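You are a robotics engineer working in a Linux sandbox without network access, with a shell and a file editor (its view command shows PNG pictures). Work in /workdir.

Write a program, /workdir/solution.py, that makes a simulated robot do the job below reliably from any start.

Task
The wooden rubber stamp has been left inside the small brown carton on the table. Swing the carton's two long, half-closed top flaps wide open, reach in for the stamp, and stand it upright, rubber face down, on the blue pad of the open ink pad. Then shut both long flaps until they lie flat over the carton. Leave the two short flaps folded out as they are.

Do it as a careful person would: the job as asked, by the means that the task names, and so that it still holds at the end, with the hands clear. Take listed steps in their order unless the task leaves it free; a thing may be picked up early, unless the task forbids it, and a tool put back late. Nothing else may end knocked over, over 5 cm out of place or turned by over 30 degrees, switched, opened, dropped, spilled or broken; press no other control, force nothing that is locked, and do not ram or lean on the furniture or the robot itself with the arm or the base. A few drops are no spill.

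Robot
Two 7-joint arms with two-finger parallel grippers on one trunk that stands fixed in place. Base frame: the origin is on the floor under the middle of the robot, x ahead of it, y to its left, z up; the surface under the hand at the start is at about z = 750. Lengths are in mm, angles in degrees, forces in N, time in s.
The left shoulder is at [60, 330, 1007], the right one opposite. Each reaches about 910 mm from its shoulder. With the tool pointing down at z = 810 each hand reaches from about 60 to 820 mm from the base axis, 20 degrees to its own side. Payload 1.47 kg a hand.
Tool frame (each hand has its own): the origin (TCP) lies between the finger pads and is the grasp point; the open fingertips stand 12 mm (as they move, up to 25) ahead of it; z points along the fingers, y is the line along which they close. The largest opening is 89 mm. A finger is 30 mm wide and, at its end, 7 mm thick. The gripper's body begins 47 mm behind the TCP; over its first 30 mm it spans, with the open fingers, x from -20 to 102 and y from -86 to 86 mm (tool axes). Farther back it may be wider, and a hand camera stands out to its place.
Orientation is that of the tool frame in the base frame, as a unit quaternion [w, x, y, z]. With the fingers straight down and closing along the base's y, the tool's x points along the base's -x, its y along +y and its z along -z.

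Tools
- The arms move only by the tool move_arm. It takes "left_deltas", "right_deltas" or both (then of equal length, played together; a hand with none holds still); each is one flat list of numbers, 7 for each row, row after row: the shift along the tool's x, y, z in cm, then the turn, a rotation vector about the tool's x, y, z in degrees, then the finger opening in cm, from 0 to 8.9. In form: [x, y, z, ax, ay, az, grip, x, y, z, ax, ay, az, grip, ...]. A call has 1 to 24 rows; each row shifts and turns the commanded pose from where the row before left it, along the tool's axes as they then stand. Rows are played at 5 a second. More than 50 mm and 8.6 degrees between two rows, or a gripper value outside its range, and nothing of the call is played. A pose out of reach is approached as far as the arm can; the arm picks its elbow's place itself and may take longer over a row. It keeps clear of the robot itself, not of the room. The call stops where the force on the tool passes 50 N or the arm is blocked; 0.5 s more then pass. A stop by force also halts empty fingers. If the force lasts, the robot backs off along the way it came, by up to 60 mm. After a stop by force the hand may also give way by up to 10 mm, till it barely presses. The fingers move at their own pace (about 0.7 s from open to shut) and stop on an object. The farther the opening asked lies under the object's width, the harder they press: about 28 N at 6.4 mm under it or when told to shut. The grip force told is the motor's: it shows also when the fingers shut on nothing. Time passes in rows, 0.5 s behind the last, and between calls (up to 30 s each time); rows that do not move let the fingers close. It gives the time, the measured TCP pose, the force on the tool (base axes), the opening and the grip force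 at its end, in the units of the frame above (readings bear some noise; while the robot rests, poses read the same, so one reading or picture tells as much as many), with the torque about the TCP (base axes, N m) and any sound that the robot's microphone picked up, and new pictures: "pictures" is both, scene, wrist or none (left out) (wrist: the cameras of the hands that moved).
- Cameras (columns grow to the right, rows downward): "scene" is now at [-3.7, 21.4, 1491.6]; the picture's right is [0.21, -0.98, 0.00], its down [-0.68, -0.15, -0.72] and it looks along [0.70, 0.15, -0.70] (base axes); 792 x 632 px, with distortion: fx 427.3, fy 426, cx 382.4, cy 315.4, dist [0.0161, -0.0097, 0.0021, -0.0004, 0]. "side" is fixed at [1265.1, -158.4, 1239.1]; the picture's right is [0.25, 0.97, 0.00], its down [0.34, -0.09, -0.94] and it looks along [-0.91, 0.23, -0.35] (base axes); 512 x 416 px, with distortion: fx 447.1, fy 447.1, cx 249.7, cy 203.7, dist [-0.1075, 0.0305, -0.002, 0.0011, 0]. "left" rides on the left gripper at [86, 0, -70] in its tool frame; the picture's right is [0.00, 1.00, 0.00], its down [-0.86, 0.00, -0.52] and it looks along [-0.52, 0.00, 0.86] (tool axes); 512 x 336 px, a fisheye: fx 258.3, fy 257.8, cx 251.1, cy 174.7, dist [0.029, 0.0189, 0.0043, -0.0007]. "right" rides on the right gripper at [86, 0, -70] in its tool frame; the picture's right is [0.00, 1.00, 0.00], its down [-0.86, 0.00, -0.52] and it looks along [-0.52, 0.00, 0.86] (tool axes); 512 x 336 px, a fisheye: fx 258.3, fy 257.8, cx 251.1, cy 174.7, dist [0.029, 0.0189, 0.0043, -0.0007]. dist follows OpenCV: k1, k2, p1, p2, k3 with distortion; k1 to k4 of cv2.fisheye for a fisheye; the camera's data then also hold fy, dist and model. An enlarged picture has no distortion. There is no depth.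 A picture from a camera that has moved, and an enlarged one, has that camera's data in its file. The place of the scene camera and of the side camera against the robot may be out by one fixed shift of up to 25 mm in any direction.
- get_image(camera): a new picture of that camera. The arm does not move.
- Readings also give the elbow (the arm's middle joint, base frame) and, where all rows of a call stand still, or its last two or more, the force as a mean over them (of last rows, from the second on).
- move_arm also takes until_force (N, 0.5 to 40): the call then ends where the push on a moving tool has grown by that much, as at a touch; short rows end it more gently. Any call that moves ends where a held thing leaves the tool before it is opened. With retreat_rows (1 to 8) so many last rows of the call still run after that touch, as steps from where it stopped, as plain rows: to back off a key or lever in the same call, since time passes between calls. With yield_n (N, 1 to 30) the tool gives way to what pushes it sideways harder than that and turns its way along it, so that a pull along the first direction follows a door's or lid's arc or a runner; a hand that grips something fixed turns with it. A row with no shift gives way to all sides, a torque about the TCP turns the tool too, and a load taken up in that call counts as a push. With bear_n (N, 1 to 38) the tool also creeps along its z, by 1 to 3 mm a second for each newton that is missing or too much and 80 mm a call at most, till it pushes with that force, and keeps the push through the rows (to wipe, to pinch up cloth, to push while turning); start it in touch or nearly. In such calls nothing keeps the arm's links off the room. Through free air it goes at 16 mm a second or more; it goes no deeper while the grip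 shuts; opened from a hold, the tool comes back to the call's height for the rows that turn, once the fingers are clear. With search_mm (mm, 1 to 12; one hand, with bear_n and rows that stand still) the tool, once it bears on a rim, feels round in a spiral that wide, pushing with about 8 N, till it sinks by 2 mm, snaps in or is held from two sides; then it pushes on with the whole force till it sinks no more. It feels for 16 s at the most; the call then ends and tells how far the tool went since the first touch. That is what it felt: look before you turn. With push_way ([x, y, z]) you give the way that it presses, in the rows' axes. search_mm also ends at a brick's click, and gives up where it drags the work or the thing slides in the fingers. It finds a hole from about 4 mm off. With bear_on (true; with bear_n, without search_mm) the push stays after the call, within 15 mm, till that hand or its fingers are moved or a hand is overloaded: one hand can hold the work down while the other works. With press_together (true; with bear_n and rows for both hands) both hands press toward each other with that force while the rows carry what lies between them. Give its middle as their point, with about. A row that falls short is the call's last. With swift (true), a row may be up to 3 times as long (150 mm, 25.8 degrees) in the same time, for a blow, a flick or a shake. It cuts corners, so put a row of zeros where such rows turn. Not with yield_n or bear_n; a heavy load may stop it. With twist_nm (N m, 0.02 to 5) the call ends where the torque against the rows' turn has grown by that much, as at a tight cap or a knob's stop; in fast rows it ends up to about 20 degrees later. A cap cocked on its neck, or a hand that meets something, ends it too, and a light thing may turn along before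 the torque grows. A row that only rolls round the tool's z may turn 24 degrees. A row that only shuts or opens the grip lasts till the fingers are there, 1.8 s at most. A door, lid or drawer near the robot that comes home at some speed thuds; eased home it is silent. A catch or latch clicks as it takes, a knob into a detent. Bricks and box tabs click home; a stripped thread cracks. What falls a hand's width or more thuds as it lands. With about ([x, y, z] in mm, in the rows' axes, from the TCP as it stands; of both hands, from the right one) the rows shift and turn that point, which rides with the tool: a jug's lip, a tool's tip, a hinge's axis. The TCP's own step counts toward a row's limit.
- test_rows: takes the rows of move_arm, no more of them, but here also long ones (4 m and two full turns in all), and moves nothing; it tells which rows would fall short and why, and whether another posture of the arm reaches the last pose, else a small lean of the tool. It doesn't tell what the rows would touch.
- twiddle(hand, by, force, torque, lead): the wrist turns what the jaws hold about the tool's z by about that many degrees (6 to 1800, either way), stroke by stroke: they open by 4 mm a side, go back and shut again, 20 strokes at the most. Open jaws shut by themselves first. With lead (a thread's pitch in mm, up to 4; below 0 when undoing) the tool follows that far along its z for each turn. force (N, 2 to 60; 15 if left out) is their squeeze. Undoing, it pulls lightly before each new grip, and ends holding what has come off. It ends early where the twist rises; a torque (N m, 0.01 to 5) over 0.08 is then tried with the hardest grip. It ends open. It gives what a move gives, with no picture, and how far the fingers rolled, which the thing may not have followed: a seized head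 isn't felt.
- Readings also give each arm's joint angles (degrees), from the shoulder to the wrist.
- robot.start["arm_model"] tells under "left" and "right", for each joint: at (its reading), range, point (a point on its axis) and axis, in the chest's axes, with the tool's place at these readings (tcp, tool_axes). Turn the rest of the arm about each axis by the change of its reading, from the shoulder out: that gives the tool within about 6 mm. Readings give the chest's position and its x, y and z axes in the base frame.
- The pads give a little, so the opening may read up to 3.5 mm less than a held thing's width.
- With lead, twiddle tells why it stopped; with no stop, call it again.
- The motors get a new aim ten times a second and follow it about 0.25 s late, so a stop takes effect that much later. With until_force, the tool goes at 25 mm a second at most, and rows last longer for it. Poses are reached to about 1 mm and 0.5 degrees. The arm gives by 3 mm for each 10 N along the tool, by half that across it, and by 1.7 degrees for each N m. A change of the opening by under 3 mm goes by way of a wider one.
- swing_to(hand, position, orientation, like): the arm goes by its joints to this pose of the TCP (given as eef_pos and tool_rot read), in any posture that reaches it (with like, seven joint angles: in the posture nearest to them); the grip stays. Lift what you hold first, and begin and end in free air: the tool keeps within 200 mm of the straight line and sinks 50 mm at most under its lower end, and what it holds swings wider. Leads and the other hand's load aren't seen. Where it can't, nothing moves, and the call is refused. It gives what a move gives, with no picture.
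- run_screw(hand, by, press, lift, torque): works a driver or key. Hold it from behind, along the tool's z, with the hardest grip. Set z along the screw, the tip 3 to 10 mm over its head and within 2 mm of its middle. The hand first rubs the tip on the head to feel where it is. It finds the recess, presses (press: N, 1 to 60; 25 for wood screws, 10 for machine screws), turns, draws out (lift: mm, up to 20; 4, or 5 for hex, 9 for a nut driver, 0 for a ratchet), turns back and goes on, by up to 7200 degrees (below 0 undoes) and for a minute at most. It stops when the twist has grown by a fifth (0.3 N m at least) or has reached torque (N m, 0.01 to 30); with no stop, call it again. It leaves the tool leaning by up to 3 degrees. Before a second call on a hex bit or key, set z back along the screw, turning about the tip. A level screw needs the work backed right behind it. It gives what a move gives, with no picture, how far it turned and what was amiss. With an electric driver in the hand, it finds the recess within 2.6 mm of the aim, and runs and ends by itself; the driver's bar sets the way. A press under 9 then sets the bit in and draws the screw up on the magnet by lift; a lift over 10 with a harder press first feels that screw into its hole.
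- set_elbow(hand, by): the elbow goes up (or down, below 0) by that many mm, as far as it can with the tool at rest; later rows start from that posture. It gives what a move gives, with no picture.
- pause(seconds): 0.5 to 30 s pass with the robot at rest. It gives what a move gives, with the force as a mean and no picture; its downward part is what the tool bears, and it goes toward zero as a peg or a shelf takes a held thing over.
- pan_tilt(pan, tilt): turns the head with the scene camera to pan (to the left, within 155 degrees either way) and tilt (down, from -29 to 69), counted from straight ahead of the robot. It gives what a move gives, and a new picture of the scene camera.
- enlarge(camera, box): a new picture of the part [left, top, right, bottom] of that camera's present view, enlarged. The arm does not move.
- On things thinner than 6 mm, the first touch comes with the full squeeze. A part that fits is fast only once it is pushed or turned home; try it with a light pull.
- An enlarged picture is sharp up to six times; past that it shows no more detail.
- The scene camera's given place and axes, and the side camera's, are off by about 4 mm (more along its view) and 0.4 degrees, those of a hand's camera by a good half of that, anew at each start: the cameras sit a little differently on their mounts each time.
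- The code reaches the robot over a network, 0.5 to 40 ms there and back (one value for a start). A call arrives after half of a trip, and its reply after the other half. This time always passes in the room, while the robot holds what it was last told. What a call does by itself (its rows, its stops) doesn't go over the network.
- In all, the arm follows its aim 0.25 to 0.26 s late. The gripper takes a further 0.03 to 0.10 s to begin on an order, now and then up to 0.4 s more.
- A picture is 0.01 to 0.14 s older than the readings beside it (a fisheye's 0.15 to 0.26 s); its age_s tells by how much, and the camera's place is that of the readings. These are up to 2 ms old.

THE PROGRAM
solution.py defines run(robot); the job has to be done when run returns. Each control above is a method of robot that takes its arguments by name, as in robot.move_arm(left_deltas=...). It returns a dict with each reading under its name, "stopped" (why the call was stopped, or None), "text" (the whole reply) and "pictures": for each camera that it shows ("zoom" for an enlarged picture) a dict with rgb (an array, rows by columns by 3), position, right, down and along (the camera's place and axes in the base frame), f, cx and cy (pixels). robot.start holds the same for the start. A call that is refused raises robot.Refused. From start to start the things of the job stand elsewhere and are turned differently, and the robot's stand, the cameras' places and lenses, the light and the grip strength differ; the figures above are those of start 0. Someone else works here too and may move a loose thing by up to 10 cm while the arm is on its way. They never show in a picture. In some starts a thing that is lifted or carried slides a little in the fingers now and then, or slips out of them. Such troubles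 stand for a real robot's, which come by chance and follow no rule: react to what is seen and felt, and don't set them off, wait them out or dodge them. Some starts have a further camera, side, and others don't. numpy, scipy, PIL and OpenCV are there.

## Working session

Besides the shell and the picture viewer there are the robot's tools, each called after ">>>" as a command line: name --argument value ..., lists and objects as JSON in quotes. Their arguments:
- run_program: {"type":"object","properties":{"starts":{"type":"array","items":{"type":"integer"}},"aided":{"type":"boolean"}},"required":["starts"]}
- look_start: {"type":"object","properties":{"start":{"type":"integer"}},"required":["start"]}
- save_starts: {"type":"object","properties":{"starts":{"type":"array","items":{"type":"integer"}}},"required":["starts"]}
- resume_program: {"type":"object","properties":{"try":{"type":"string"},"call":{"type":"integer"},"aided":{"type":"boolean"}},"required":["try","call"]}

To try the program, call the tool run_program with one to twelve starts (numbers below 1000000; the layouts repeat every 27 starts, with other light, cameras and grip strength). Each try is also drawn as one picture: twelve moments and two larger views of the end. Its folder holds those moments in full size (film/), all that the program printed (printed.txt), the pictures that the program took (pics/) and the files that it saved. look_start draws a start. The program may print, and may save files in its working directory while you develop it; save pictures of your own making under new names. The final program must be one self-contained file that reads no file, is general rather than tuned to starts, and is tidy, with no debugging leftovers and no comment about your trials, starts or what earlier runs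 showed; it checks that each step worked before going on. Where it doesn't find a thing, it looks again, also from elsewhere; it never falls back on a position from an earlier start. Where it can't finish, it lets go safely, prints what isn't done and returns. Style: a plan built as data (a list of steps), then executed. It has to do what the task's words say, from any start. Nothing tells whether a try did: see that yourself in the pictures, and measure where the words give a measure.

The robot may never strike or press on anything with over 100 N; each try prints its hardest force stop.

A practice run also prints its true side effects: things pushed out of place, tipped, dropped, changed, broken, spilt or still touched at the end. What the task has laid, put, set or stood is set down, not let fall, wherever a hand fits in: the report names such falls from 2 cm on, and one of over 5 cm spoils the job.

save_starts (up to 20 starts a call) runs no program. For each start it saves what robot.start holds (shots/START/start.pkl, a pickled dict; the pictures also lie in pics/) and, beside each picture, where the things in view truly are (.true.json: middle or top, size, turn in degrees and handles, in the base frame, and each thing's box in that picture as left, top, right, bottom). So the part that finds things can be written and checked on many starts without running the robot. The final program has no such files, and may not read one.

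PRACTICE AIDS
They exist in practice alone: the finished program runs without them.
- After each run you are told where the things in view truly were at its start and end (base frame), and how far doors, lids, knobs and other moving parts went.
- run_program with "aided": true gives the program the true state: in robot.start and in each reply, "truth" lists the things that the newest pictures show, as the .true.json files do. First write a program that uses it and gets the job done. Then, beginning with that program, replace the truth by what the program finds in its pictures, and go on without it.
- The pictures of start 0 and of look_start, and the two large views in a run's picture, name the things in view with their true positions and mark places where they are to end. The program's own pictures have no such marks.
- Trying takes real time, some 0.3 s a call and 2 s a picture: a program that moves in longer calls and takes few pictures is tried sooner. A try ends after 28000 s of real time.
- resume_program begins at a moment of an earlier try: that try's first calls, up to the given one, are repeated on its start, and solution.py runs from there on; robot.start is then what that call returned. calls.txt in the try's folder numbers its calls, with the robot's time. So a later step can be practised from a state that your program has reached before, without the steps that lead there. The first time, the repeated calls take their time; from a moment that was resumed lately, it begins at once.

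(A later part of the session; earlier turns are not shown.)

```bash
cd /workdir; mkdir -p dev; cat > dev/summ.py <<'E'
import json,glob,pickle,numpy as np,sys
for s in range(27):
    T={}
    for f in glob.glob(f'shots/{s}/pics/*.true.json'):
        for t in json.load(open(f))['things']:
            T.setdefault(t['name'],t)
    d=pickle.load(open(f'shots/{s}/start.pkl','rb'))
    print('==',s,list(d['pictures']),d['head pan, tilt'],d['left_eef_pos'],d['right_eef_pos'],d['chest position'])
    for n,t in T.items():
        if 'notebook' in n or 'nipper' in n: continue
        print('   ',{k:v for k,v in t.items() if k not in('box','moves')})
E
python3 dev/summ.py
```

```text
== 0 ['scene', 'right', 'left', 'side'] [12.3, 44.3] [371.0, 126.2, 1135.9] [334.0, -204.4, 1121.4] [-0.1, 0.1, 1007.0]
    {'name': 'small carton front flap', 'centre': [650.0, -149.0, 911.0], 'handles': [[650.0, -125.0, 935.0]], 'axis': [1.0, 0.0, 0.0], 'pivot': [650.0, -180.0, 880.0], 'now': 42.0, 'shut_open': [0.0, 170.0]}
    {'name': 'small carton back flap', 'centre': [650.0, -31.0, 911.0], 'handles': [[650.0, -55.0, 935.0]], 'axis': [-1.0, 0.0, 0.0], 'pivot': [650.0, 0.0, 880.0], 'now': 42.0, 'shut_open': [0.0, 170.0]}
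    {'name': 'rubber stamp', 'centre': [650.0, -90.0, 790.0], 'size': [62.0, 32.0, 72.0], 'yaw': -90.0, 'tilt': 0, 'foot_top_z': [754.0, 826.0], 'handles': [[650.0, -90.0, 810.0]]}
    {'name': 'ink pad', 'top': [663.0, 356.0, 764.0], 'size': [96.0, 58.0], 'yaw': 11.0}
    {'name': 'small carton left flap', 'centre': [485.0, -90.0, 880.0], 'handles': [[447.0, -90.0, 884.0]], 'axis': [0.0, -1.0, 0.0], 'pivot': [525.0, -90.0, 875.0], 'now': 170.0, 'shut_open': [0.0, 170.0]}
== 1 ['scene', 'right', 'left', 'side'] [-1.1, 47.9] [366.0, 139.1, 1123.6] [355.0, -165.1, 1109.8] [-0.0, 0.1, 1007.1]
    {'name': 'small carton front flap', 'centre': [600.0, -99.0, 911.0], 'handles': [[600.0, -75.0, 935.0]], 'axis': [1.0, 0.0, 0.0], 'pivot': [600.0, -130.0, 880.0], 'now': 42.0, 'shut_open': [0.0, 170.0]}
    {'name': 'small carton back flap', 'centre': [600.0, 19.0, 911.0], 'handles': [[600.0, -5.0, 935.0]], 'axis': [-1.0, 0.0, 0.0], 'pivot': [600.0, 50.0, 880.0], 'now': 42.0, 'shut_open': [0.0, 170.0]}
    {'name': 'rubber stamp', 'centre': [600.0, -40.0, 790.0], 'size': [62.0, 32.0, 72.0], 'yaw': -90.0, 'tilt': 0, 'foot_top_z': [754.0, 826.0], 'handles': [[600.0, -40.0, 810.0]]}
    {'name': 'ink pad', 'top': [680.0, 250.0, 764.0], 'size': [96.0, 58.0], 'yaw': -118.0}
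    {'name': 'small carton left flap', 'centre': [435.0, -40.0, 880.0], 'handles': [[397.0, -40.0, 884.0]], 'axis': [0.0, -1.0, 0.0], 'pivot': [475.0, -40.0, 875.0], 'now': 170.0, 'shut_open': [0.0, 170.0]}
    {'name': 'small carton', 'centre': [600.0, -40.0, 815.0], 'size': [250.0, 180.0, 130.0], 'yaw': 0.0, 'tilt': 0, 'foot_top_z': [750.0, 880.0]}
== 2 ['scene', 'right', 'left', 'side'] [-1.9, 41.8] [373.8, 116.6, 1178.0] [341.5, -191.8, 1158.8] [0.2, 0.2, 1006.9]
    {'name': 'small carton front flap', 'centre': [600.0, -149.0, 911.0], 'handles': [[600.0, -125.0, 935.0]], 'axis': [1.0, 0.0, 0.0], 'pivot': [600.0, -180.0, 880.0], 'now': 42.0, 'shut_open': [0.0, 170.0]}
    {'name': 'small carton back flap', 'centre': [600.0, -31.0, 911.0], 'handles': [[600.0, -55.0, 935.0]], 'axis': [-1.0, 0.0, 0.0], 'pivot': [600.0, 0.0, 880.0], 'now': 42.0, 'shut_open': [0.0, 170.0]}
    {'name': 'rubber stamp', 'centre': [600.0, -90.0, 790.0], 'size': [62.0, 32.0, 72.0], 'yaw': -90.0, 'tilt': 0, 'foot_top_z': [754.0, 826.0], 'handles': [[600.0, -90.0, 810.0]]}
    {'name': 'ink pad', 'top': [511.0, 247.0, 764.0], 'size': [96.0, 58.0], 'yaw': -117.0}
    {'name': 'small carton left flap', 'centre': [435.0, -90.0, 880.0], 'handles': [[397.0, -90.0, 884.0]], 'axis': [0.0, -1.0, 0.0], 'pivot': [475.0, -90.0, 875.0], 'now': 170.0, 'shut_open': [0.0, 170.0]}
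== 3 ['scene', 'right', 'left', 'side'] [14.0, 36.9] [373.0, 119.0, 1169.4] [342.2, -190.2, 1189.3] [-0.2, 0.0, 1007.1]
    {'name': 'small carton front flap', 'centre': [650.0, -99.0, 911.0], 'handles': [[650.0, -75.0, 935.0]], 'axis': [1.0, 0.0, 0.0], 'pivot': [650.0, -130.0, 880.0], 'now': 42.0, 'shut_open': [0.0, 170.0]}
    {'name': 'small carton back flap', 'centre': [650.0, 19.0, 911.0], 'handles': [[650.0, -5.0, 935.0]], 'axis': [-1.0, 0.0, 0.0], 'pivot': [650.0, 50.0, 880.0], 'now': 42.0, 'shut_open': [0.0, 170.0]}
    {'name': 'rubber stamp', 'centre': [650.0, -40.0, 790.0], 'size': [62.0, 32.0, 72.0], 'yaw': -90.0, 'tilt': 0, 'foot_top_z': [754.0, 826.0], 'handles': [[650.0, -40.0, 810.0]]}
    {'name': 'ink pad', 'top': [736.0, 177.0, 764.0], 'size': [96.0, 58.0], 'yaw': 116.0}
    {'name': 'small carton left flap', 'centre': [485.0, -40.0, 880.0], 'handles': [[447.0, -40.0, 884.0]], 'axis': [0.0, -1.0, 0.0], 'pivot': [525.0, -40.0, 875.0], 'now': 170.0, 'shut_open': [0.0, 170.0]}
== 4 ['scene', 'right', 'left', 'side'] [2.5, 52.8] [375.0, 113.1, 1107.5] [325.9, -217.1, 1162.7] [0.0, 0.0, 1006.8]
    {'name': 'small carton front flap', 'centre': [650.0, -149.0, 911.0], 'handles': [[650.0, -125.0, 935.0]], 'axis': [1.0, 0.0, 0.0], 'pivot': [650.0, -180.0, 880.0], 'now': 42.0, 'shut_open': [0.0, 170.0]}
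    {'name': 'small carton back flap', 'centre': [650.0, -31.0, 911.0], 'handles': [[650.0, -55.0, 935.0]], 'axis': [-1.0, 0.0, 0.0], 'pivot': [650.0, 0.0, 880.0], 'now': 42.0, 'shut_open': [0.0, 170.0]}
    {'name': 'rubber stamp', 'centre': [650.0, -90.0, 790.0], 'size': [62.0, 32.0, 72.0], 'yaw': -90.0, 'tilt': 0, 'foot_top_z': [754.0, 826.0], 'handles': [[650.0, -90.0, 810.0]]}
    {'name': 'ink pad', 'top': [623.0, 218.0, 764.0], 'size': [96.0, 58.0], 'yaw': -82.0}
    {'name': 'small carton left flap', 'centre': [485.0, -90.0, 880.0], 'handles': [[447.0, -90.0, 884.0]], 'axis': [0.0, -1.0, 0.0], 'pivot': [525.0, -90.0, 875.0], 'now': 170.0, 'shut_open': [0.0, 170.0]}
    {'name': 'wire offcut', 'centre': [388.0, 295.0, 754.0], 'size': [8.0, 18.0, 8.0], 'yaw': -80.0, 'tilt': 0, 'foot_top_z': [750.0, 758.0]}
== 5 ['scene', 'right', 'left', 'side'] [20.1, 33.5] [358.0, 159.0, 1097.5] [355.3, -165.1, 1136.1] [0.0, 0.1, 1007.1]
    {'name': 'small carton front flap', 'centre': [650.0, -99.0, 911.0], 'handles': [[650.0, -75.0, 935.0]], 'axis': [1.0, 0.0, 0.0], 'pivot': [650.0, -130.0, 880.0], 'now': 42.0, 'shut_open': [0.0, 170.0]}
    {'name': 'small carton back flap', 'centre': [650.0, 19.0, 911.0], 'handles': [[650.0, -5.0, 935.0]], 'axis': [-1.0, 0.0, 0.0], 'pivot': [650.0, 50.0, 880.0], 'now': 42.0, 'shut_open': [0.0, 170.0]}
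    {'name': 'rubber stamp', 'centre': [650.0, -40.0, 790.0], 'size': [62.0, 32.0, 72.0], 'yaw': -90.0, 'tilt': 0, 'foot_top_z': [754.0, 826.0], 'handles': [[650.0, -40.0, 810.0]]}
    {'name': 'ink pad', 'top': [612.0, 367.0, 764.0], 'size': [96.0, 58.0], 'yaw': -38.0}
    {'name': 'small carton left flap', 'centre': [485.0, -40.0, 880.0], 'handles': [[447.0, -40.0, 884.0]], 'axis': [0.0, -1.0, 0.0], 'pivot': [525.0, -40.0, 875.0], 'now': 170.0, 'shut_open': [0.0, 170.0]}
== 6 ['scene', 'right', 'left', 'side'] [10.7, 55.5] [382.3, 84.3, 1090.1] [356.5, -162.2, 1088.6] [0.2, 0.2, 1007.1]
    {'name': 'small carton front flap', 'centre': [650.0, -149.0, 911.0], 'handles': [[650.0, -125.0, 935.0]], 'axis': [1.0, 0.0, 0.0], 'pivot': [650.0, -180.0, 880.0], 'now': 42.0, 'shut_open': [0.0, 170.0]}
    {'name': 'small carton back flap', 'centre': [650.0, -31.0, 911.0], 'handles': [[650.0, -55.0, 935.0]], 'axis': [-1.0, 0.0, 0.0], 'pivot': [650.0, 0.0, 880.0], 'now': 42.0, 'shut_open': [0.0, 170.0]}
    {'name': 'rubber stamp', 'centre': [650.0, -90.0, 790.0], 'size': [62.0, 32.0, 72.0], 'yaw': -90.0, 'tilt': 0, 'foot_top_z': [754.0, 826.0], 'handles': [[650.0, -90.0, 810.0]]}
    {'name': 'ink pad', 'top': [682.0, 198.0, 764.0], 'size': [96.0, 58.0], 'yaw': 1.0}
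    {'name': 'small carton left flap', 'centre': [485.0, -90.0, 880.0], 'handles': [[447.0, -90.0, 884.0]], 'axis': [0.0, -1.0, 0.0], 'pivot': [525.0, -90.0, 875.0], 'now': 170.0, 'shut_open': [0.0, 170.0]}
    {'name': 'wire offcut', 'centre': [390.0, 322.0, 754.0], 'size': [8.0, 16.0, 8.0], 'yaw': -70.0, 'tilt': 0, 'foot_top_z': [750.0, 758.0]}
    {'name': 'small carton', 'centre': [650.0, -90.0, 815.0], 'size': [250.0, 180.0, 130.0], 'yaw': 0.0, 'tilt': 0, 'foot_top_z': [750.0, 880.0]}
== 7 ['scene', 'right', 'left', 'side'] [10.1, 56.1] [376.0, 108.9, 1089.8] [331.8, -207.6, 1189.4] [-0.1, -0.1, 1007.0]
    {'name': 'small carton front flap', 'centre': [650.0, -149.0, 911.0], 'handles': [[650.0, -125.0, 935.0]], 'axis': [1.0, 0.0, 0.0], 'pivot': [650.0, -180.0, 880.0], 'now': 42.0, 'shut_open': [0.0, 170.0]}
    {'name': 'small carton back flap', 'centre': [650.0, -31.0, 911.0], 'handles': [[650.0, -55.0, 935.0]], 'axis': [-1.0, 0.0, 0.0], 'pivot': [650.0, 0.0, 880.0], 'now': 42.0, 'shut_open': [0.0, 170.0]}
    {'name': 'rubber stamp', 'centre': [650.0, -90.0, 790.0], 'size': [62.0, 32.0, 72.0], 'yaw': -90.0, 'tilt': 0, 'foot_top_z': [754.0, 826.0], 'handles': [[650.0, -90.0, 810.0]]}
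    {'name': 'ink pad', 'top': [602.0, 154.0, 764.0], 'size': [96.0, 58.0], 'yaw': 73.0}
    {'name': 'small carton left flap', 'centre': [485.0, -90.0, 880.0], 'handles': [[447.0, -90.0, 884.0]], 'axis': [0.0, -1.0, 0.0], 'pivot': [525.0, -90.0, 875.0], 'now': 170.0, 'shut_open': [0.0, 170.0]}
== 8 ['scene', 'right', 'left', 'side'] [15.6, 43.6] [360.3, 153.3, 1090.6] [330.9, -624.9, 1123.2] [0.0, -0.1, 1007.1]
    {'name': 'small carton front flap', 'centre': [650.0, -149.0, 911.0], 'handles': [[650.0, -125.0, 935.0]], 'axis': [1.0, 0.0, 0.0], 'pivot': [650.0, -180.0, 880.0], 'now': 42.0, 'shut_open': [0.0, 170.0]}
    {'name': 'small carton back flap', 'centre': [650.0, -31.0, 911.0], 'handles': [[650.0, -55.0, 935.0]], 'axis': [-1.0, 0.0, 0.0], 'pivot': [650.0, 0.0, 880.0], 'now': 42.0, 'shut_open': [0.0, 170.0]}
    {'name': 'rubber stamp', 'centre': [650.0, -90.0, 790.0], 'size': [62.0, 32.0, 72.0], 'yaw': -90.0, 'tilt': 0, 'foot_top_z': [754.0, 826.0], 'handles': [[650.0, -90.0, 810.0]]}
    {'name': 'ink pad', 'top': [708.0, 381.0, 764.0], 'size': [96.0, 58.0], 'yaw': 90.0}
    {'name': 'small carton left flap', 'centre': [485.0, -90.0, 880.0], 'handles': [[447.0, -90.0, 884.0]], 'axis': [0.0, -1.0, 0.0], 'pivot': [525.0, -90.0, 875.0], 'now': 170.0, 'shut_open': [0.0, 170.0]}
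== 9 ['scene', 'right', 'left', 'side'] [-6.6, 49.0] [354.5, 166.4, 1162.5] [360.1, -154.0, 1109.2] [-0.0, -0.1, 1006.9]
    {'name': 'small carton front flap', 'centre': [600.0, -99.0, 911.0], 'handles': [[600.0, -75.0, 935.0]], 'axis': [1.0, 0.0, 0.0], 'pivot': [600.0, -130.0, 880.0], 'now': 42.0, 'shut_open': [0.0, 170.0]}
    {'name': 'small carton back flap', 'centre': [600.0, 19.0, 911.0], 'handles': [[600.0, -5.0, 935.0]], 'axis': [-1.0, 0.0, 0.0], 'pivot': [600.0, 50.0, 880.0], 'now': 42.0, 'shut_open': [0.0, 170.0]}
    {'name': 'rubber stamp', 'centre': [600.0, -40.0, 790.0], 'size': [62.0, 32.0, 72.0], 'yaw': -90.0, 'tilt': 0, 'foot_top_z': [754.0, 826.0], 'handles': [[600.0, -40.0, 810.0]]}
    {'name': 'ink pad', 'top': [742.0, 135.0, 764.0], 'size': [96.0, 58.0], 'yaw': 62.0}
    {'name': 'small carton left flap', 'centre': [435.0, -40.0, 880.0], 'handles': [[397.0, -40.0, 884.0]], 'axis': [0.0, -1.0, 0.0], 'pivot': [475.0, -40.0, 875.0], 'now': 170.0, 'shut_open': [0.0, 170.0]}
    {'name': 'small carton', 'centre': [600.0, -40.0, 815.0], 'size': [250.0, 180.0, 130.0], 'yaw': 0.0, 'tilt': 0, 'foot_top_z': [750.0, 880.0]}
== 10 ['scene', 'right', 'left', 'side'] [2.3, 46.2] [366.1, 139.2, 1174.3] [349.4, -177.0, 1157.9] [-0.2, 0.1, 1007.0]
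    {'name': 'small carton front flap', 'centre': [500.0, -99.0, 911.0], 'handles': [[500.0, -75.0, 935.0]], 'axis': [1.0, 0.0, 0.0], 'pivot': [500.0, -130.0, 880.0], 'now': 42.0, 'shut_open': [0.0, 170.0]}
    {'name': 'small carton back flap', 'centre': [500.0, 19.0, 911.0], 'handles': [[500.0, -5.0, 935.0]], 'axis': [-1.0, 0.0, 0.0], 'pivot': [500.0, 50.0, 880.0], 'now': 42.0, 'shut_open': [0.0, 170.0]}
    {'name': 'rubber stamp', 'centre': [500.0, -40.0, 790.0], 'size': [62.0, 32.0, 72.0], 'yaw': -90.0, 'tilt': 0, 'foot_top_z': [754.0, 826.0], 'handles': [[500.0, -40.0, 810.0]]}
    {'name': 'ink pad', 'top': [741.0, 229.0, 764.0], 'size': [96.0, 58.0], 'yaw': 126.0}
    {'name': 'small carton left flap', 'centre': [335.0, -40.0, 880.0], 'handles': [[297.0, -40.0, 884.0]], 'axis': [0.0, -1.0, 0.0], 'pivot': [375.0, -40.0, 875.0], 'now': 170.0, 'shut_open': [0.0, 170.0]}
    {'name': 'small carton', 'centre': [500.0, -40.0, 815.0], 'size': [250.0, 180.0, 130.0], 'yaw': 0.0, 'tilt': 0, 'foot_top_z': [750.0, 880.0]}
    {'name': 'small carton right flap', 'centre': [665.0, -40.0, 880.0], 'handles': [[703.0, -40.0, 884.0]], 'axis': [0.0, 1.0, 0.0], 'pivot': [625.0, -40.0, 875.0], 'now': 170.0, 'shut_open': [0.0, 170.0]}
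== 11 ['scene', 'right', 'left', 'side'] [-5.3, 37.7] [371.1, 124.9, 1139.2] [360.6, -152.7, 1196.0] [-0.0, 0.1, 1006.9]
    {'name': 'small carton front flap', 'centre': [600.0, -149.0, 911.0], 'handles': [[600.0, -125.0, 935.0]], 'axis': [1.0, 0.0, 0.0], 'pivot': [600.0, -180.0, 880.0], 'now': 42.0, 'shut_open': [0.0, 170.0]}
    {'name': 'small carton back flap', 'centre': [600.0, -31.0, 911.0], 'handles': [[600.0, -55.0, 935.0]], 'axis': [-1.0, 0.0, 0.0], 'pivot': [600.0, 0.0, 880.0], 'now': 42.0, 'shut_open': [0.0, 170.0]}
    {'name': 'rubber stamp', 'centre': [600.0, -90.0, 790.0], 'size': [62.0, 32.0, 72.0], 'yaw': -90.0, 'tilt': 0, 'foot_top_z': [754.0, 826.0], 'handles': [[600.0, -90.0, 810.0]]}
    {'name': 'ink pad', 'top': [637.0, 339.0, 764.0], 'size': [96.0, 58.0], 'yaw': 57.0}
    {'name': 'small carton left flap', 'centre': [435.0, -90.0, 880.0], 'handles': [[397.0, -90.0, 884.0]], 'axis': [0.0, -1.0, 0.0], 'pivot': [475.0, -90.0, 875.0], 'now': 170.0, 'shut_open': [0.0, 170.0]}
== 12 ['scene', 'right', 'left', 'side'] [1.5, 37.8] [371.9, 122.9, 1153.2] [350.7, -174.4, 1145.3] [0.2, 0.0, 1007.0]
    {'name': 'small carton front flap', 'centre': [650.0, -99.0, 911.0], 'handles': [[650.0, -75.0, 935.0]], 'axis': [1.0, 0.0, 0.0], 'pivot': [650.0, -130.0, 880.0], 'now': 42.0, 'shut_open': [0.0, 170.0]}
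    {'name': 'small carton back flap', 'centre': [650.0, 19.0, 911.0], 'handles': [[650.0, -5.0, 935.0]], 'axis': [-1.0, 0.0, 0.0], 'pivot': [650.0, 50.0, 880.0], 'now': 42.0, 'shut_open': [0.0, 170.0]}
    {'name': 'rubber stamp', 'centre': [650.0, -40.0, 790.0], 'size': [62.0, 32.0, 72.0], 'yaw': -90.0, 'tilt': 0, 'foot_top_z': [754.0, 826.0], 'handles': [[650.0, -40.0, 810.0]]}
    {'name': 'ink pad', 'top': [581.0, 238.0, 764.0], 'size': [96.0, 58.0], 'yaw': -161.0}
    {'name': 'small carton left flap', 'centre': [485.0, -40.0, 880.0], 'handles': [[447.0, -40.0, 884.0]], 'axis': [0.0, -1.0, 0.0], 'pivot': [525.0, -40.0, 875.0], 'now': 170.0, 'shut_open': [0.0, 170.0]}
== 13 ['scene', 'right', 'left', 'side'] [-8.9, 52.2] [377.4, 104.5, 1163.8] [345.7, -183.5, 1190.8] [-0.1, 0.0, 1007.1]
    {'name': 'small carton front flap', 'centre': [650.0, -149.0, 911.0], 'handles': [[650.0, -125.0, 935.0]], 'axis': [1.0, 0.0, 0.0], 'pivot': [650.0, -180.0, 880.0], 'now': 42.0, 'shut_open': [0.0, 170.0]}
    {'name': 'small carton back flap', 'centre': [650.0, -31.0, 911.0], 'handles': [[650.0, -55.0, 935.0]], 'axis': [-1.0, 0.0, 0.0], 'pivot': [650.0, 0.0, 880.0], 'now': 42.0, 'shut_open': [0.0, 170.0]}
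    {'name': 'rubber stamp', 'centre': [650.0, -90.0, 790.0], 'size': [62.0, 32.0, 72.0], 'yaw': -90.0, 'tilt': 0, 'foot_top_z': [754.0, 826.0], 'handles': [[650.0, -90.0, 810.0]]}
    {'name': 'ink pad', 'top': [662.0, 301.0, 764.0], 'size': [96.0, 58.0], 'yaw': 91.0}
    {'name': 'small carton left flap', 'centre': [485.0, -90.0, 880.0], 'handles': [[447.0, -90.0, 884.0]], 'axis': [0.0, -1.0, 0.0], 'pivot': [525.0, -90.0, 875.0], 'now': 170.0, 'shut_open': [0.0, 170.0]}
== 14 ['scene', 'right', 'left', 'side'] [9.7, 41.4] [376.6, 107.4, 1160.1] [351.6, -172.3, 1104.8] [-0.0, 0.0, 1007.0]
    {'name': 'small carton front flap', 'centre': [650.0, -149.0, 911.0], 'handles': [[650.0, -125.0, 935.0]], 'axis': [1.0, 0.0, 0.0], 'pivot': [650.0, -180.0, 880.0], 'now': 42.0, 'shut_open': [0.0, 170.0]}
    {'name': 'small carton back flap', 'centre': [650.0, -31.0, 911.0], 'handles': [[650.0, -55.0, 935.0]], 'axis': [-1.0, 0.0, 0.0], 'pivot': [650.0, 0.0, 880.0], 'now': 42.0, 'shut_open': [0.0, 170.0]}
    {'name': 'rubber stamp', 'centre': [650.0, -90.0, 790.0], 'size': [62.0, 32.0, 72.0], 'yaw': -90.0, 'tilt': 0, 'foot_top_z': [754.0, 826.0], 'handles': [[650.0, -90.0, 810.0]]}
    {'name': 'ink pad', 'top': [576.0, 206.0, 764.0], 'size': [96.0, 58.0], 'yaw': -23.0}
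    {'name': 'small carton left flap', 'centre': [485.0, -90.0, 880.0], 'handles': [[447.0, -90.0, 884.0]], 'axis': [0.0, -1.0, 0.0], 'pivot': [525.0, -90.0, 875.0], 'now': 170.0, 'shut_open': [0.0, 170.0]}
    {'name': 'small carton', 'centre': [650.0, -90.0, 815.0], 'size': [250.0, 180.0, 130.0], 'yaw': 0.0, 'tilt': 0, 'foot_top_z': [750.0, 880.0]}
== 15 ['scene', 'right', 'left', 'side'] [-18.2, 39.8] [381.8, 86.9, 1128.2] [408.1, -218.3, 1097.4] [0.1, 0.0, 1007.1]
    {'name': 'small carton front flap', 'centre': [650.0, -149.0, 911.0], 'handles': [[650.0, -125.0, 935.0]], 'axis': [1.0, 0.0, 0.0], 'pivot': [650.0, -180.0, 880.0], 'now': 42.0, 'shut_open': [0.0, 170.0]}
    {'name': 'small carton back flap', 'centre': [650.0, -31.0, 911.0], 'handles': [[650.0, -55.0, 935.0]], 'axis': [-1.0, 0.0, 0.0], 'pivot': [650.0, 0.0, 880.0], 'now': 42.0, 'shut_open': [0.0, 170.0]}
    {'name': 'rubber stamp', 'centre': [650.0, -90.0, 790.0], 'size': [62.0, 32.0, 72.0], 'yaw': -90.0, 'tilt': 0, 'foot_top_z': [754.0, 826.0], 'handles': [[650.0, -90.0, 810.0]]}
    {'name': 'ink pad', 'top': [633.0, 96.0, 764.0], 'size': [96.0, 58.0], 'yaw': -85.0}
    {'name': 'small carton left flap', 'centre': [485.0, -90.0, 880.0], 'handles': [[447.0, -90.0, 884.0]], 'axis': [0.0, -1.0, 0.0], 'pivot': [525.0, -90.0, 875.0], 'now': 170.0, 'shut_open': [0.0, 170.0]}
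    {'name': 'small carton', 'centre': [650.0, -90.0, 815.0], 'size': [250.0, 180.0, 130.0], 'yaw': 0.0, 'tilt': 0, 'foot_top_z': [750.0, 880.0]}
    {'name': 'wire offcut', 'centre': [388.0, 295.0, 754.0], 'size': [8.0, 18.0, 8.0], 'yaw': -80.0, 'tilt': 0, 'foot_top_z': [750.0, 758.0]}
== 16 ['scene', 'right', 'left', 'side'] [-16.8, 45.5] [369.7, 129.1, 1119.5] [336.8, -199.7, 1163.7] [0.1, -0.0, 1007.0]
    {'name': 'small carton front flap', 'centre': [650.0, -149.0, 911.0], 'handles': [[650.0, -125.0, 935.0]], 'axis': [1.0, 0.0, 0.0], 'pivot': [650.0, -180.0, 880.0], 'now': 42.0, 'shut_open': [0.0, 170.0]}
    {'name': 'small carton back flap', 'centre': [650.0, -31.0, 911.0], 'handles': [[650.0, -55.0, 935.0]], 'axis': [-1.0, 0.0, 0.0], 'pivot': [650.0, 0.0, 880.0], 'now': 42.0, 'shut_open': [0.0, 170.0]}
    {'name': 'rubber stamp', 'centre': [650.0, -90.0, 790.0], 'size': [62.0, 32.0, 72.0], 'yaw': -90.0, 'tilt': 0, 'foot_top_z': [754.0, 826.0], 'handles': [[650.0, -90.0, 810.0]]}
    {'name': 'ink pad', 'top': [585.0, 77.0, 764.0], 'size': [96.0, 58.0], 'yaw': -19.0}
    {'name': 'small carton left flap', 'centre': [485.0, -90.0, 880.0], 'handles': [[447.0, -90.0, 884.0]], 'axis': [0.0, -1.0, 0.0], 'pivot': [525.0, -90.0, 875.0], 'now': 170.0, 'shut_open': [0.0, 170.0]}
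    {'name': 'wire offcut', 'centre': [388.0, 295.0, 754.0], 'size': [8.0, 18.0, 8.0], 'yaw': -80.0, 'tilt': 0, 'foot_top_z': [750.0, 758.0]}
== 17 ['scene', 'right', 'left', 'side'] [4.2, 33.3] [367.9, 134.2, 1188.1] [343.3, -187.9, 1130.5] [-0.1, -0.1, 1007.0]
    {'name': 'small carton front flap', 'centre': [650.0, -149.0, 911.0], 'handles': [[650.0, -125.0, 935.0]], 'axis': [1.0, 0.0, 0.0], 'pivot': [650.0, -180.0, 880.0], 'now': 42.0, 'shut_open': [0.0, 170.0]}
    {'name': 'small carton back flap', 'centre': [650.0, -31.0, 911.0], 'handles': [[650.0, -55.0, 935.0]], 'axis': [-1.0, 0.0, 0.0], 'pivot': [650.0, 0.0, 880.0], 'now': 42.0, 'shut_open': [0.0, 170.0]}
    {'name': 'rubber stamp', 'centre': [650.0, -90.0, 790.0], 'size': [62.0, 32.0, 72.0], 'yaw': -90.0, 'tilt': 0, 'foot_top_z': [754.0, 826.0], 'handles': [[650.0, -90.0, 810.0]]}
    {'name': 'ink pad', 'top': [639.0, 144.0, 764.0], 'size': [96.0, 58.0], 'yaw': 9.0}
    {'name': 'small carton left flap', 'centre': [485.0, -90.0, 880.0], 'handles': [[447.0, -90.0, 884.0]], 'axis': [0.0, -1.0, 0.0], 'pivot': [525.0, -90.0, 875.0], 'now': 170.0, 'shut_open': [0.0, 170.0]}
== 18 ['scene', 'right', 'left', 'side'] [-8.3, 45.3] [383.8, 77.1, 1157.3] [373.8, -272.8, 1138.1] [0.1, 0.1, 1006.9]
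    {'name': 'small carton front flap', 'centre': [600.0, -199.0, 911.0], 'handles': [[600.0, -175.0, 935.0]], 'axis': [1.0, 0.0, 0.0], 'pivot': [600.0, -230.0, 880.0], 'now': 42.0, 'shut_open': [0.0, 170.0]}
    {'name': 'small carton back flap', 'centre': [600.0, -81.0, 911.0], 'handles': [[600.0, -105.0, 935.0]], 'axis': [-1.0, 0.0, 0.0], 'pivot': [600.0, -50.0, 880.0], 'now': 42.0, 'shut_open': [0.0, 170.0]}
    {'name': 'rubber stamp', 'centre': [600.0, -140.0, 790.0], 'size': [62.0, 32.0, 72.0], 'yaw': -90.0, 'tilt': 0, 'foot_top_z': [754.0, 826.0], 'handles': [[600.0, -140.0, 810.0]]}
    {'name': 'ink pad', 'top': [475.0, 106.0, 764.0], 'size': [96.0, 58.0], 'yaw': -122.0}
    {'name': 'small carton left flap', 'centre': [435.0, -140.0, 880.0], 'handles': [[397.0, -140.0, 884.0]], 'axis': [0.0, -1.0, 0.0], 'pivot': [475.0, -140.0, 875.0], 'now': 170.0, 'shut_open': [0.0, 170.0]}
== 19 ['scene', 'right', 'left', 'side'] [-6.3, 32.4] [378.4, 100.2, 1159.8] [314.9, -232.9, 1151.5] [0.1, 0.0, 1006.9]
    {'name': 'small carton front flap', 'centre': [650.0, -199.0, 911.0], 'handles': [[650.0, -175.0, 935.0]], 'axis': [1.0, 0.0, 0.0], 'pivot': [650.0, -230.0, 880.0], 'now': 42.0, 'shut_open': [0.0, 170.0]}
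    {'name': 'small carton back flap', 'centre': [650.0, -81.0, 911.0], 'handles': [[650.0, -105.0, 935.0]], 'axis': [-1.0, 0.0, 0.0], 'pivot': [650.0, -50.0, 880.0], 'now': 42.0, 'shut_open': [0.0, 170.0]}
    {'name': 'rubber stamp', 'centre': [650.0, -140.0, 790.0], 'size': [62.0, 32.0, 72.0], 'yaw': -90.0, 'tilt': 0, 'foot_top_z': [754.0, 826.0], 'handles': [[650.0, -140.0, 810.0]]}
    {'name': 'ink pad', 'top': [601.0, 321.0, 764.0], 'size': [96.0, 58.0], 'yaw': -152.0}
    {'name': 'small carton left flap', 'centre': [485.0, -140.0, 880.0], 'handles': [[447.0, -140.0, 884.0]], 'axis': [0.0, -1.0, 0.0], 'pivot': [525.0, -140.0, 875.0], 'now': 170.0, 'shut_open': [0.0, 170.0]}
== 20 ['scene', 'right', 'left', 'side'] [-3.8, 42.7] [387.6, 55.6, 1102.9] [310.5, -239.0, 1197.3] [0.1, -0.0, 1007.1]
    {'name': 'small carton front flap', 'centre': [600.0, -199.0, 911.0], 'handles': [[600.0, -175.0, 935.0]], 'axis': [1.0, 0.0, 0.0], 'pivot': [600.0, -230.0, 880.0], 'now': 42.0, 'shut_open': [0.0, 170.0]}
    {'name': 'small carton back flap', 'centre': [600.0, -81.0, 911.0], 'handles': [[600.0, -105.0, 935.0]], 'axis': [-1.0, 0.0, 0.0], 'pivot': [600.0, -50.0, 880.0], 'now': 42.0, 'shut_open': [0.0, 170.0]}
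    {'name': 'rubber stamp', 'centre': [600.0, -140.0, 790.0], 'size': [62.0, 32.0, 72.0], 'yaw': -90.0, 'tilt': 0, 'foot_top_z': [754.0, 826.0], 'handles': [[600.0, -140.0, 810.0]]}
    {'name': 'ink pad', 'top': [773.0, 171.0, 764.0], 'size': [96.0, 58.0], 'yaw': 150.0}
    {'name': 'small carton left flap', 'centre': [435.0, -140.0, 880.0], 'handles': [[397.0, -140.0, 884.0]], 'axis': [0.0, -1.0, 0.0], 'pivot': [475.0, -140.0, 875.0], 'now': 170.0, 'shut_open': [0.0, 170.0]}
== 21 ['scene', 'right', 'left', 'side'] [-8.0, 49.5] [366.7, 137.7, 1171.6] [349.1, -176.6, 1143.6] [0.0, 0.0, 1007.0]
    {'name': 'small carton front flap', 'centre': [650.0, -99.0, 911.0], 'handles': [[650.0, -75.0, 935.0]], 'axis': [1.0, 0.0, 0.0], 'pivot': [650.0, -130.0, 880.0], 'now': 42.0, 'shut_open': [0.0, 170.0]}
    {'name': 'small carton back flap', 'centre': [650.0, 19.0, 911.0], 'handles': [[650.0, -5.0, 935.0]], 'axis': [-1.0, 0.0, 0.0], 'pivot': [650.0, 50.0, 880.0], 'now': 42.0, 'shut_open': [0.0, 170.0]}
    {'name': 'rubber stamp', 'centre': [650.0, -40.0, 790.0], 'size': [62.0, 32.0, 72.0], 'yaw': -90.0, 'tilt': 0, 'foot_top_z': [754.0, 826.0], 'handles': [[650.0, -40.0, 810.0]]}
    {'name': 'ink pad', 'top': [682.0, 162.0, 764.0], 'size': [96.0, 58.0], 'yaw': -86.0}
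    {'name': 'small carton left flap', 'centre': [485.0, -40.0, 880.0], 'handles': [[447.0, -40.0, 884.0]], 'axis': [0.0, -1.0, 0.0], 'pivot': [525.0, -40.0, 875.0], 'now': 170.0, 'shut_open': [0.0, 170.0]}
== 22 ['scene', 'right', 'left', 'side'] [-2.6, 37.0] [384.1, 75.4, 1192.2] [413.5, -281.5, 1108.0] [-0.0, 0.0, 1007.0]
    {'name': 'small carton front flap', 'centre': [600.0, -149.0, 911.0], 'handles': [[600.0, -125.0, 935.0]], 'axis': [1.0, 0.0, 0.0], 'pivot': [600.0, -180.0, 880.0], 'now': 42.0, 'shut_open': [0.0, 170.0]}
    {'name': 'small carton back flap', 'centre': [600.0, -31.0, 911.0], 'handles': [[600.0, -55.0, 935.0]], 'axis': [-1.0, 0.0, 0.0], 'pivot': [600.0, 0.0, 880.0], 'now': 42.0, 'shut_open': [0.0, 170.0]}
    {'name': 'rubber stamp', 'centre': [600.0, -90.0, 790.0], 'size': [62.0, 32.0, 72.0], 'yaw': -90.0, 'tilt': 0, 'foot_top_z': [754.0, 826.0], 'handles': [[600.0, -90.0, 810.0]]}
    {'name': 'ink pad', 'top': [556.0, 187.0, 764.0], 'size': [96.0, 58.0], 'yaw': 178.0}
    {'name': 'small carton left flap', 'centre': [435.0, -90.0, 880.0], 'handles': [[397.0, -90.0, 884.0]], 'axis': [0.0, -1.0, 0.0], 'pivot': [475.0, -90.0, 875.0], 'now': 170.0, 'shut_open': [0.0, 170.0]}
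    {'name': 'small carton', 'centre': [600.0, -90.0, 815.0], 'size': [250.0, 180.0, 130.0], 'yaw': 0.0, 'tilt': 0, 'foot_top_z': [750.0, 880.0]}
== 23 ['scene', 'right', 'left', 'side'] [-1.1, 35.7] [382.5, 84.0, 1099.4] [347.6, -180.4, 1155.1] [0.1, -0.1, 1007.1]
    {'name': 'small carton front flap', 'centre': [650.0, -149.0, 911.0], 'handles': [[650.0, -125.0, 935.0]], 'axis': [1.0, 0.0, 0.0], 'pivot': [650.0, -180.0, 880.0], 'now': 42.0, 'shut_open': [0.0, 170.0]}
    {'name': 'small carton back flap', 'centre': [650.0, -31.0, 911.0], 'handles': [[650.0, -55.0, 935.0]], 'axis': [-1.0, 0.0, 0.0], 'pivot': [650.0, 0.0, 880.0], 'now': 42.0, 'shut_open': [0.0, 170.0]}
    {'name': 'rubber stamp', 'centre': [650.0, -90.0, 790.0], 'size': [62.0, 32.0, 72.0], 'yaw': -90.0, 'tilt': 0, 'foot_top_z': [754.0, 826.0], 'handles': [[650.0, -90.0, 810.0]]}
    {'name': 'ink pad', 'top': [606.0, 274.0, 764.0], 'size': [96.0, 58.0], 'yaw': 164.0}
    {'name': 'small carton left flap', 'centre': [485.0, -90.0, 880.0], 'handles': [[447.0, -90.0, 884.0]], 'axis': [0.0, -1.0, 0.0], 'pivot': [525.0, -90.0, 875.0], 'now': 170.0, 'shut_open': [0.0, 170.0]}
    {'name': 'wire offcut', 'centre': [388.0, 295.0, 754.0], 'size': [8.0, 18.0, 8.0], 'yaw': -80.0, 'tilt': 0, 'foot_top_z': [750.0, 758.0]}
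== 24 ['scene', 'right', 'left', 'side'] [-15.3, 53.9] [379.7, 95.7, 1144.3] [322.9, -221.4, 1144.5] [0.1, 0.2, 1006.9]
    {'name': 'small carton front flap', 'centre': [600.0, -199.0, 911.0], 'handles': [[600.0, -175.0, 935.0]], 'axis': [1.0, 0.0, 0.0], 'pivot': [600.0, -230.0, 880.0], 'now': 42.0, 'shut_open': [0.0, 170.0]}
    {'name': 'small carton back flap', 'centre': [600.0, -81.0, 911.0], 'handles': [[600.0, -105.0, 935.0]], 'axis': [-1.0, 0.0, 0.0], 'pivot': [600.0, -50.0, 880.0], 'now': 42.0, 'shut_open': [0.0, 170.0]}
    {'name': 'rubber stamp', 'centre': [600.0, -140.0, 790.0], 'size': [62.0, 32.0, 72.0], 'yaw': -90.0, 'tilt': 0, 'foot_top_z': [754.0, 826.0], 'handles': [[600.0, -140.0, 810.0]]}
    {'name': 'ink pad', 'top': [484.0, 165.0, 764.0], 'size': [96.0, 58.0], 'yaw': -99.0}
    {'name': 'small carton left flap', 'centre': [435.0, -140.0, 880.0], 'handles': [[397.0, -140.0, 884.0]], 'axis': [0.0, -1.0, 0.0], 'pivot': [475.0, -140.0, 875.0], 'now': 170.0, 'shut_open': [0.0, 170.0]}
== 25 ['scene', 'right', 'left', 'side'] [-18.4, 49.4] [385.3, 70.4, 1165.9] [339.9, -194.4, 1170.6] [-0.0, 0.1, 1007.0]
    {'name': 'small carton front flap', 'centre': [600.0, -149.0, 911.0], 'handles': [[600.0, -125.0, 935.0]], 'axis': [1.0, 0.0, 0.0], 'pivot': [600.0, -180.0, 880.0], 'now': 42.0, 'shut_open': [0.0, 170.0]}
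    {'name': 'small carton back flap', 'centre': [600.0, -31.0, 911.0], 'handles': [[600.0, -55.0, 935.0]], 'axis': [-1.0, 0.0, 0.0], 'pivot': [600.0, 0.0, 880.0], 'now': 42.0, 'shut_open': [0.0, 170.0]}
    {'name': 'rubber stamp', 'centre': [600.0, -90.0, 790.0], 'size': [62.0, 32.0, 72.0], 'yaw': -90.0, 'tilt': 0, 'foot_top_z': [754.0, 826.0], 'handles': [[600.0, -90.0, 810.0]]}
    {'name': 'ink pad', 'top': [424.0, 100.0, 764.0], 'size': [96.0, 58.0], 'yaw': -93.0}
    {'name': 'small carton left flap', 'centre': [435.0, -90.0, 880.0], 'handles': [[397.0, -90.0, 884.0]], 'axis': [0.0, -1.0, 0.0], 'pivot': [475.0, -90.0, 875.0], 'now': 170.0, 'shut_open': [0.0, 170.0]}
== 26 ['scene', 'right', 'left', 'side'] [-7.0, 41.7] [373.5, 118.1, 1184.2] [338.3, -197.6, 1117.2] [0.1, 0.1, 1007.0]
    {'name': 'small carton front flap', 'centre': [650.0, -99.0, 911.0], 'handles': [[650.0, -75.0, 935.0]], 'axis': [1.0, 0.0, 0.0], 'pivot': [650.0, -130.0, 880.0], 'now': 42.0, 'shut_open': [0.0, 170.0]}
    {'name': 'small carton back flap', 'centre': [650.0, 19.0, 911.0], 'handles': [[650.0, -5.0, 935.0]], 'axis': [-1.0, 0.0, 0.0], 'pivot': [650.0, 50.0, 880.0], 'now': 42.0, 'shut_open': [0.0, 170.0]}
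    {'name': 'rubber stamp', 'centre': [650.0, -40.0, 790.0], 'size': [62.0, 32.0, 72.0], 'yaw': -90.0, 'tilt': 0, 'foot_top_z': [754.0, 826.0], 'handles': [[650.0, -40.0, 810.0]]}
    {'name': 'ink pad', 'top': [658.0, 192.0, 764.0], 'size': [96.0, 58.0], 'yaw': 17.0}
    {'name': 'small carton left flap', 'centre': [485.0, -40.0, 880.0], 'handles': [[447.0, -40.0, 884.0]], 'axis': [0.0, -1.0, 0.0], 'pivot': [525.0, -40.0, 875.0], 'now': 170.0, 'shut_open': [0.0, 170.0]}
```

```bash
cd /workdir; cat > dev/mont.py <<'E'
import pickle,numpy as np,cv2
for k in range(3):
    ims=[]
    for s in range(k*9,k*9+9):
        d=pickle.load(open(f'shots/{s}/start.pkl','rb'))
        im=d['pictures']['scene']['rgb'][:,:,::-1].copy()
        im=cv2.resize(im,(660,527),interpolation=cv2.INTER_AREA)
        cv2.putText(im,str(s),(10,30),0,1,(0,255,255),2)
        ims.append(im)
    cv2.imwrite(f'dev/m{k}.png',np.vstack([np.hstack(ims[i*3:i*3+3]) for i in range(3)]))
E
python3 dev/mont.py
```

```text
(no output)
```

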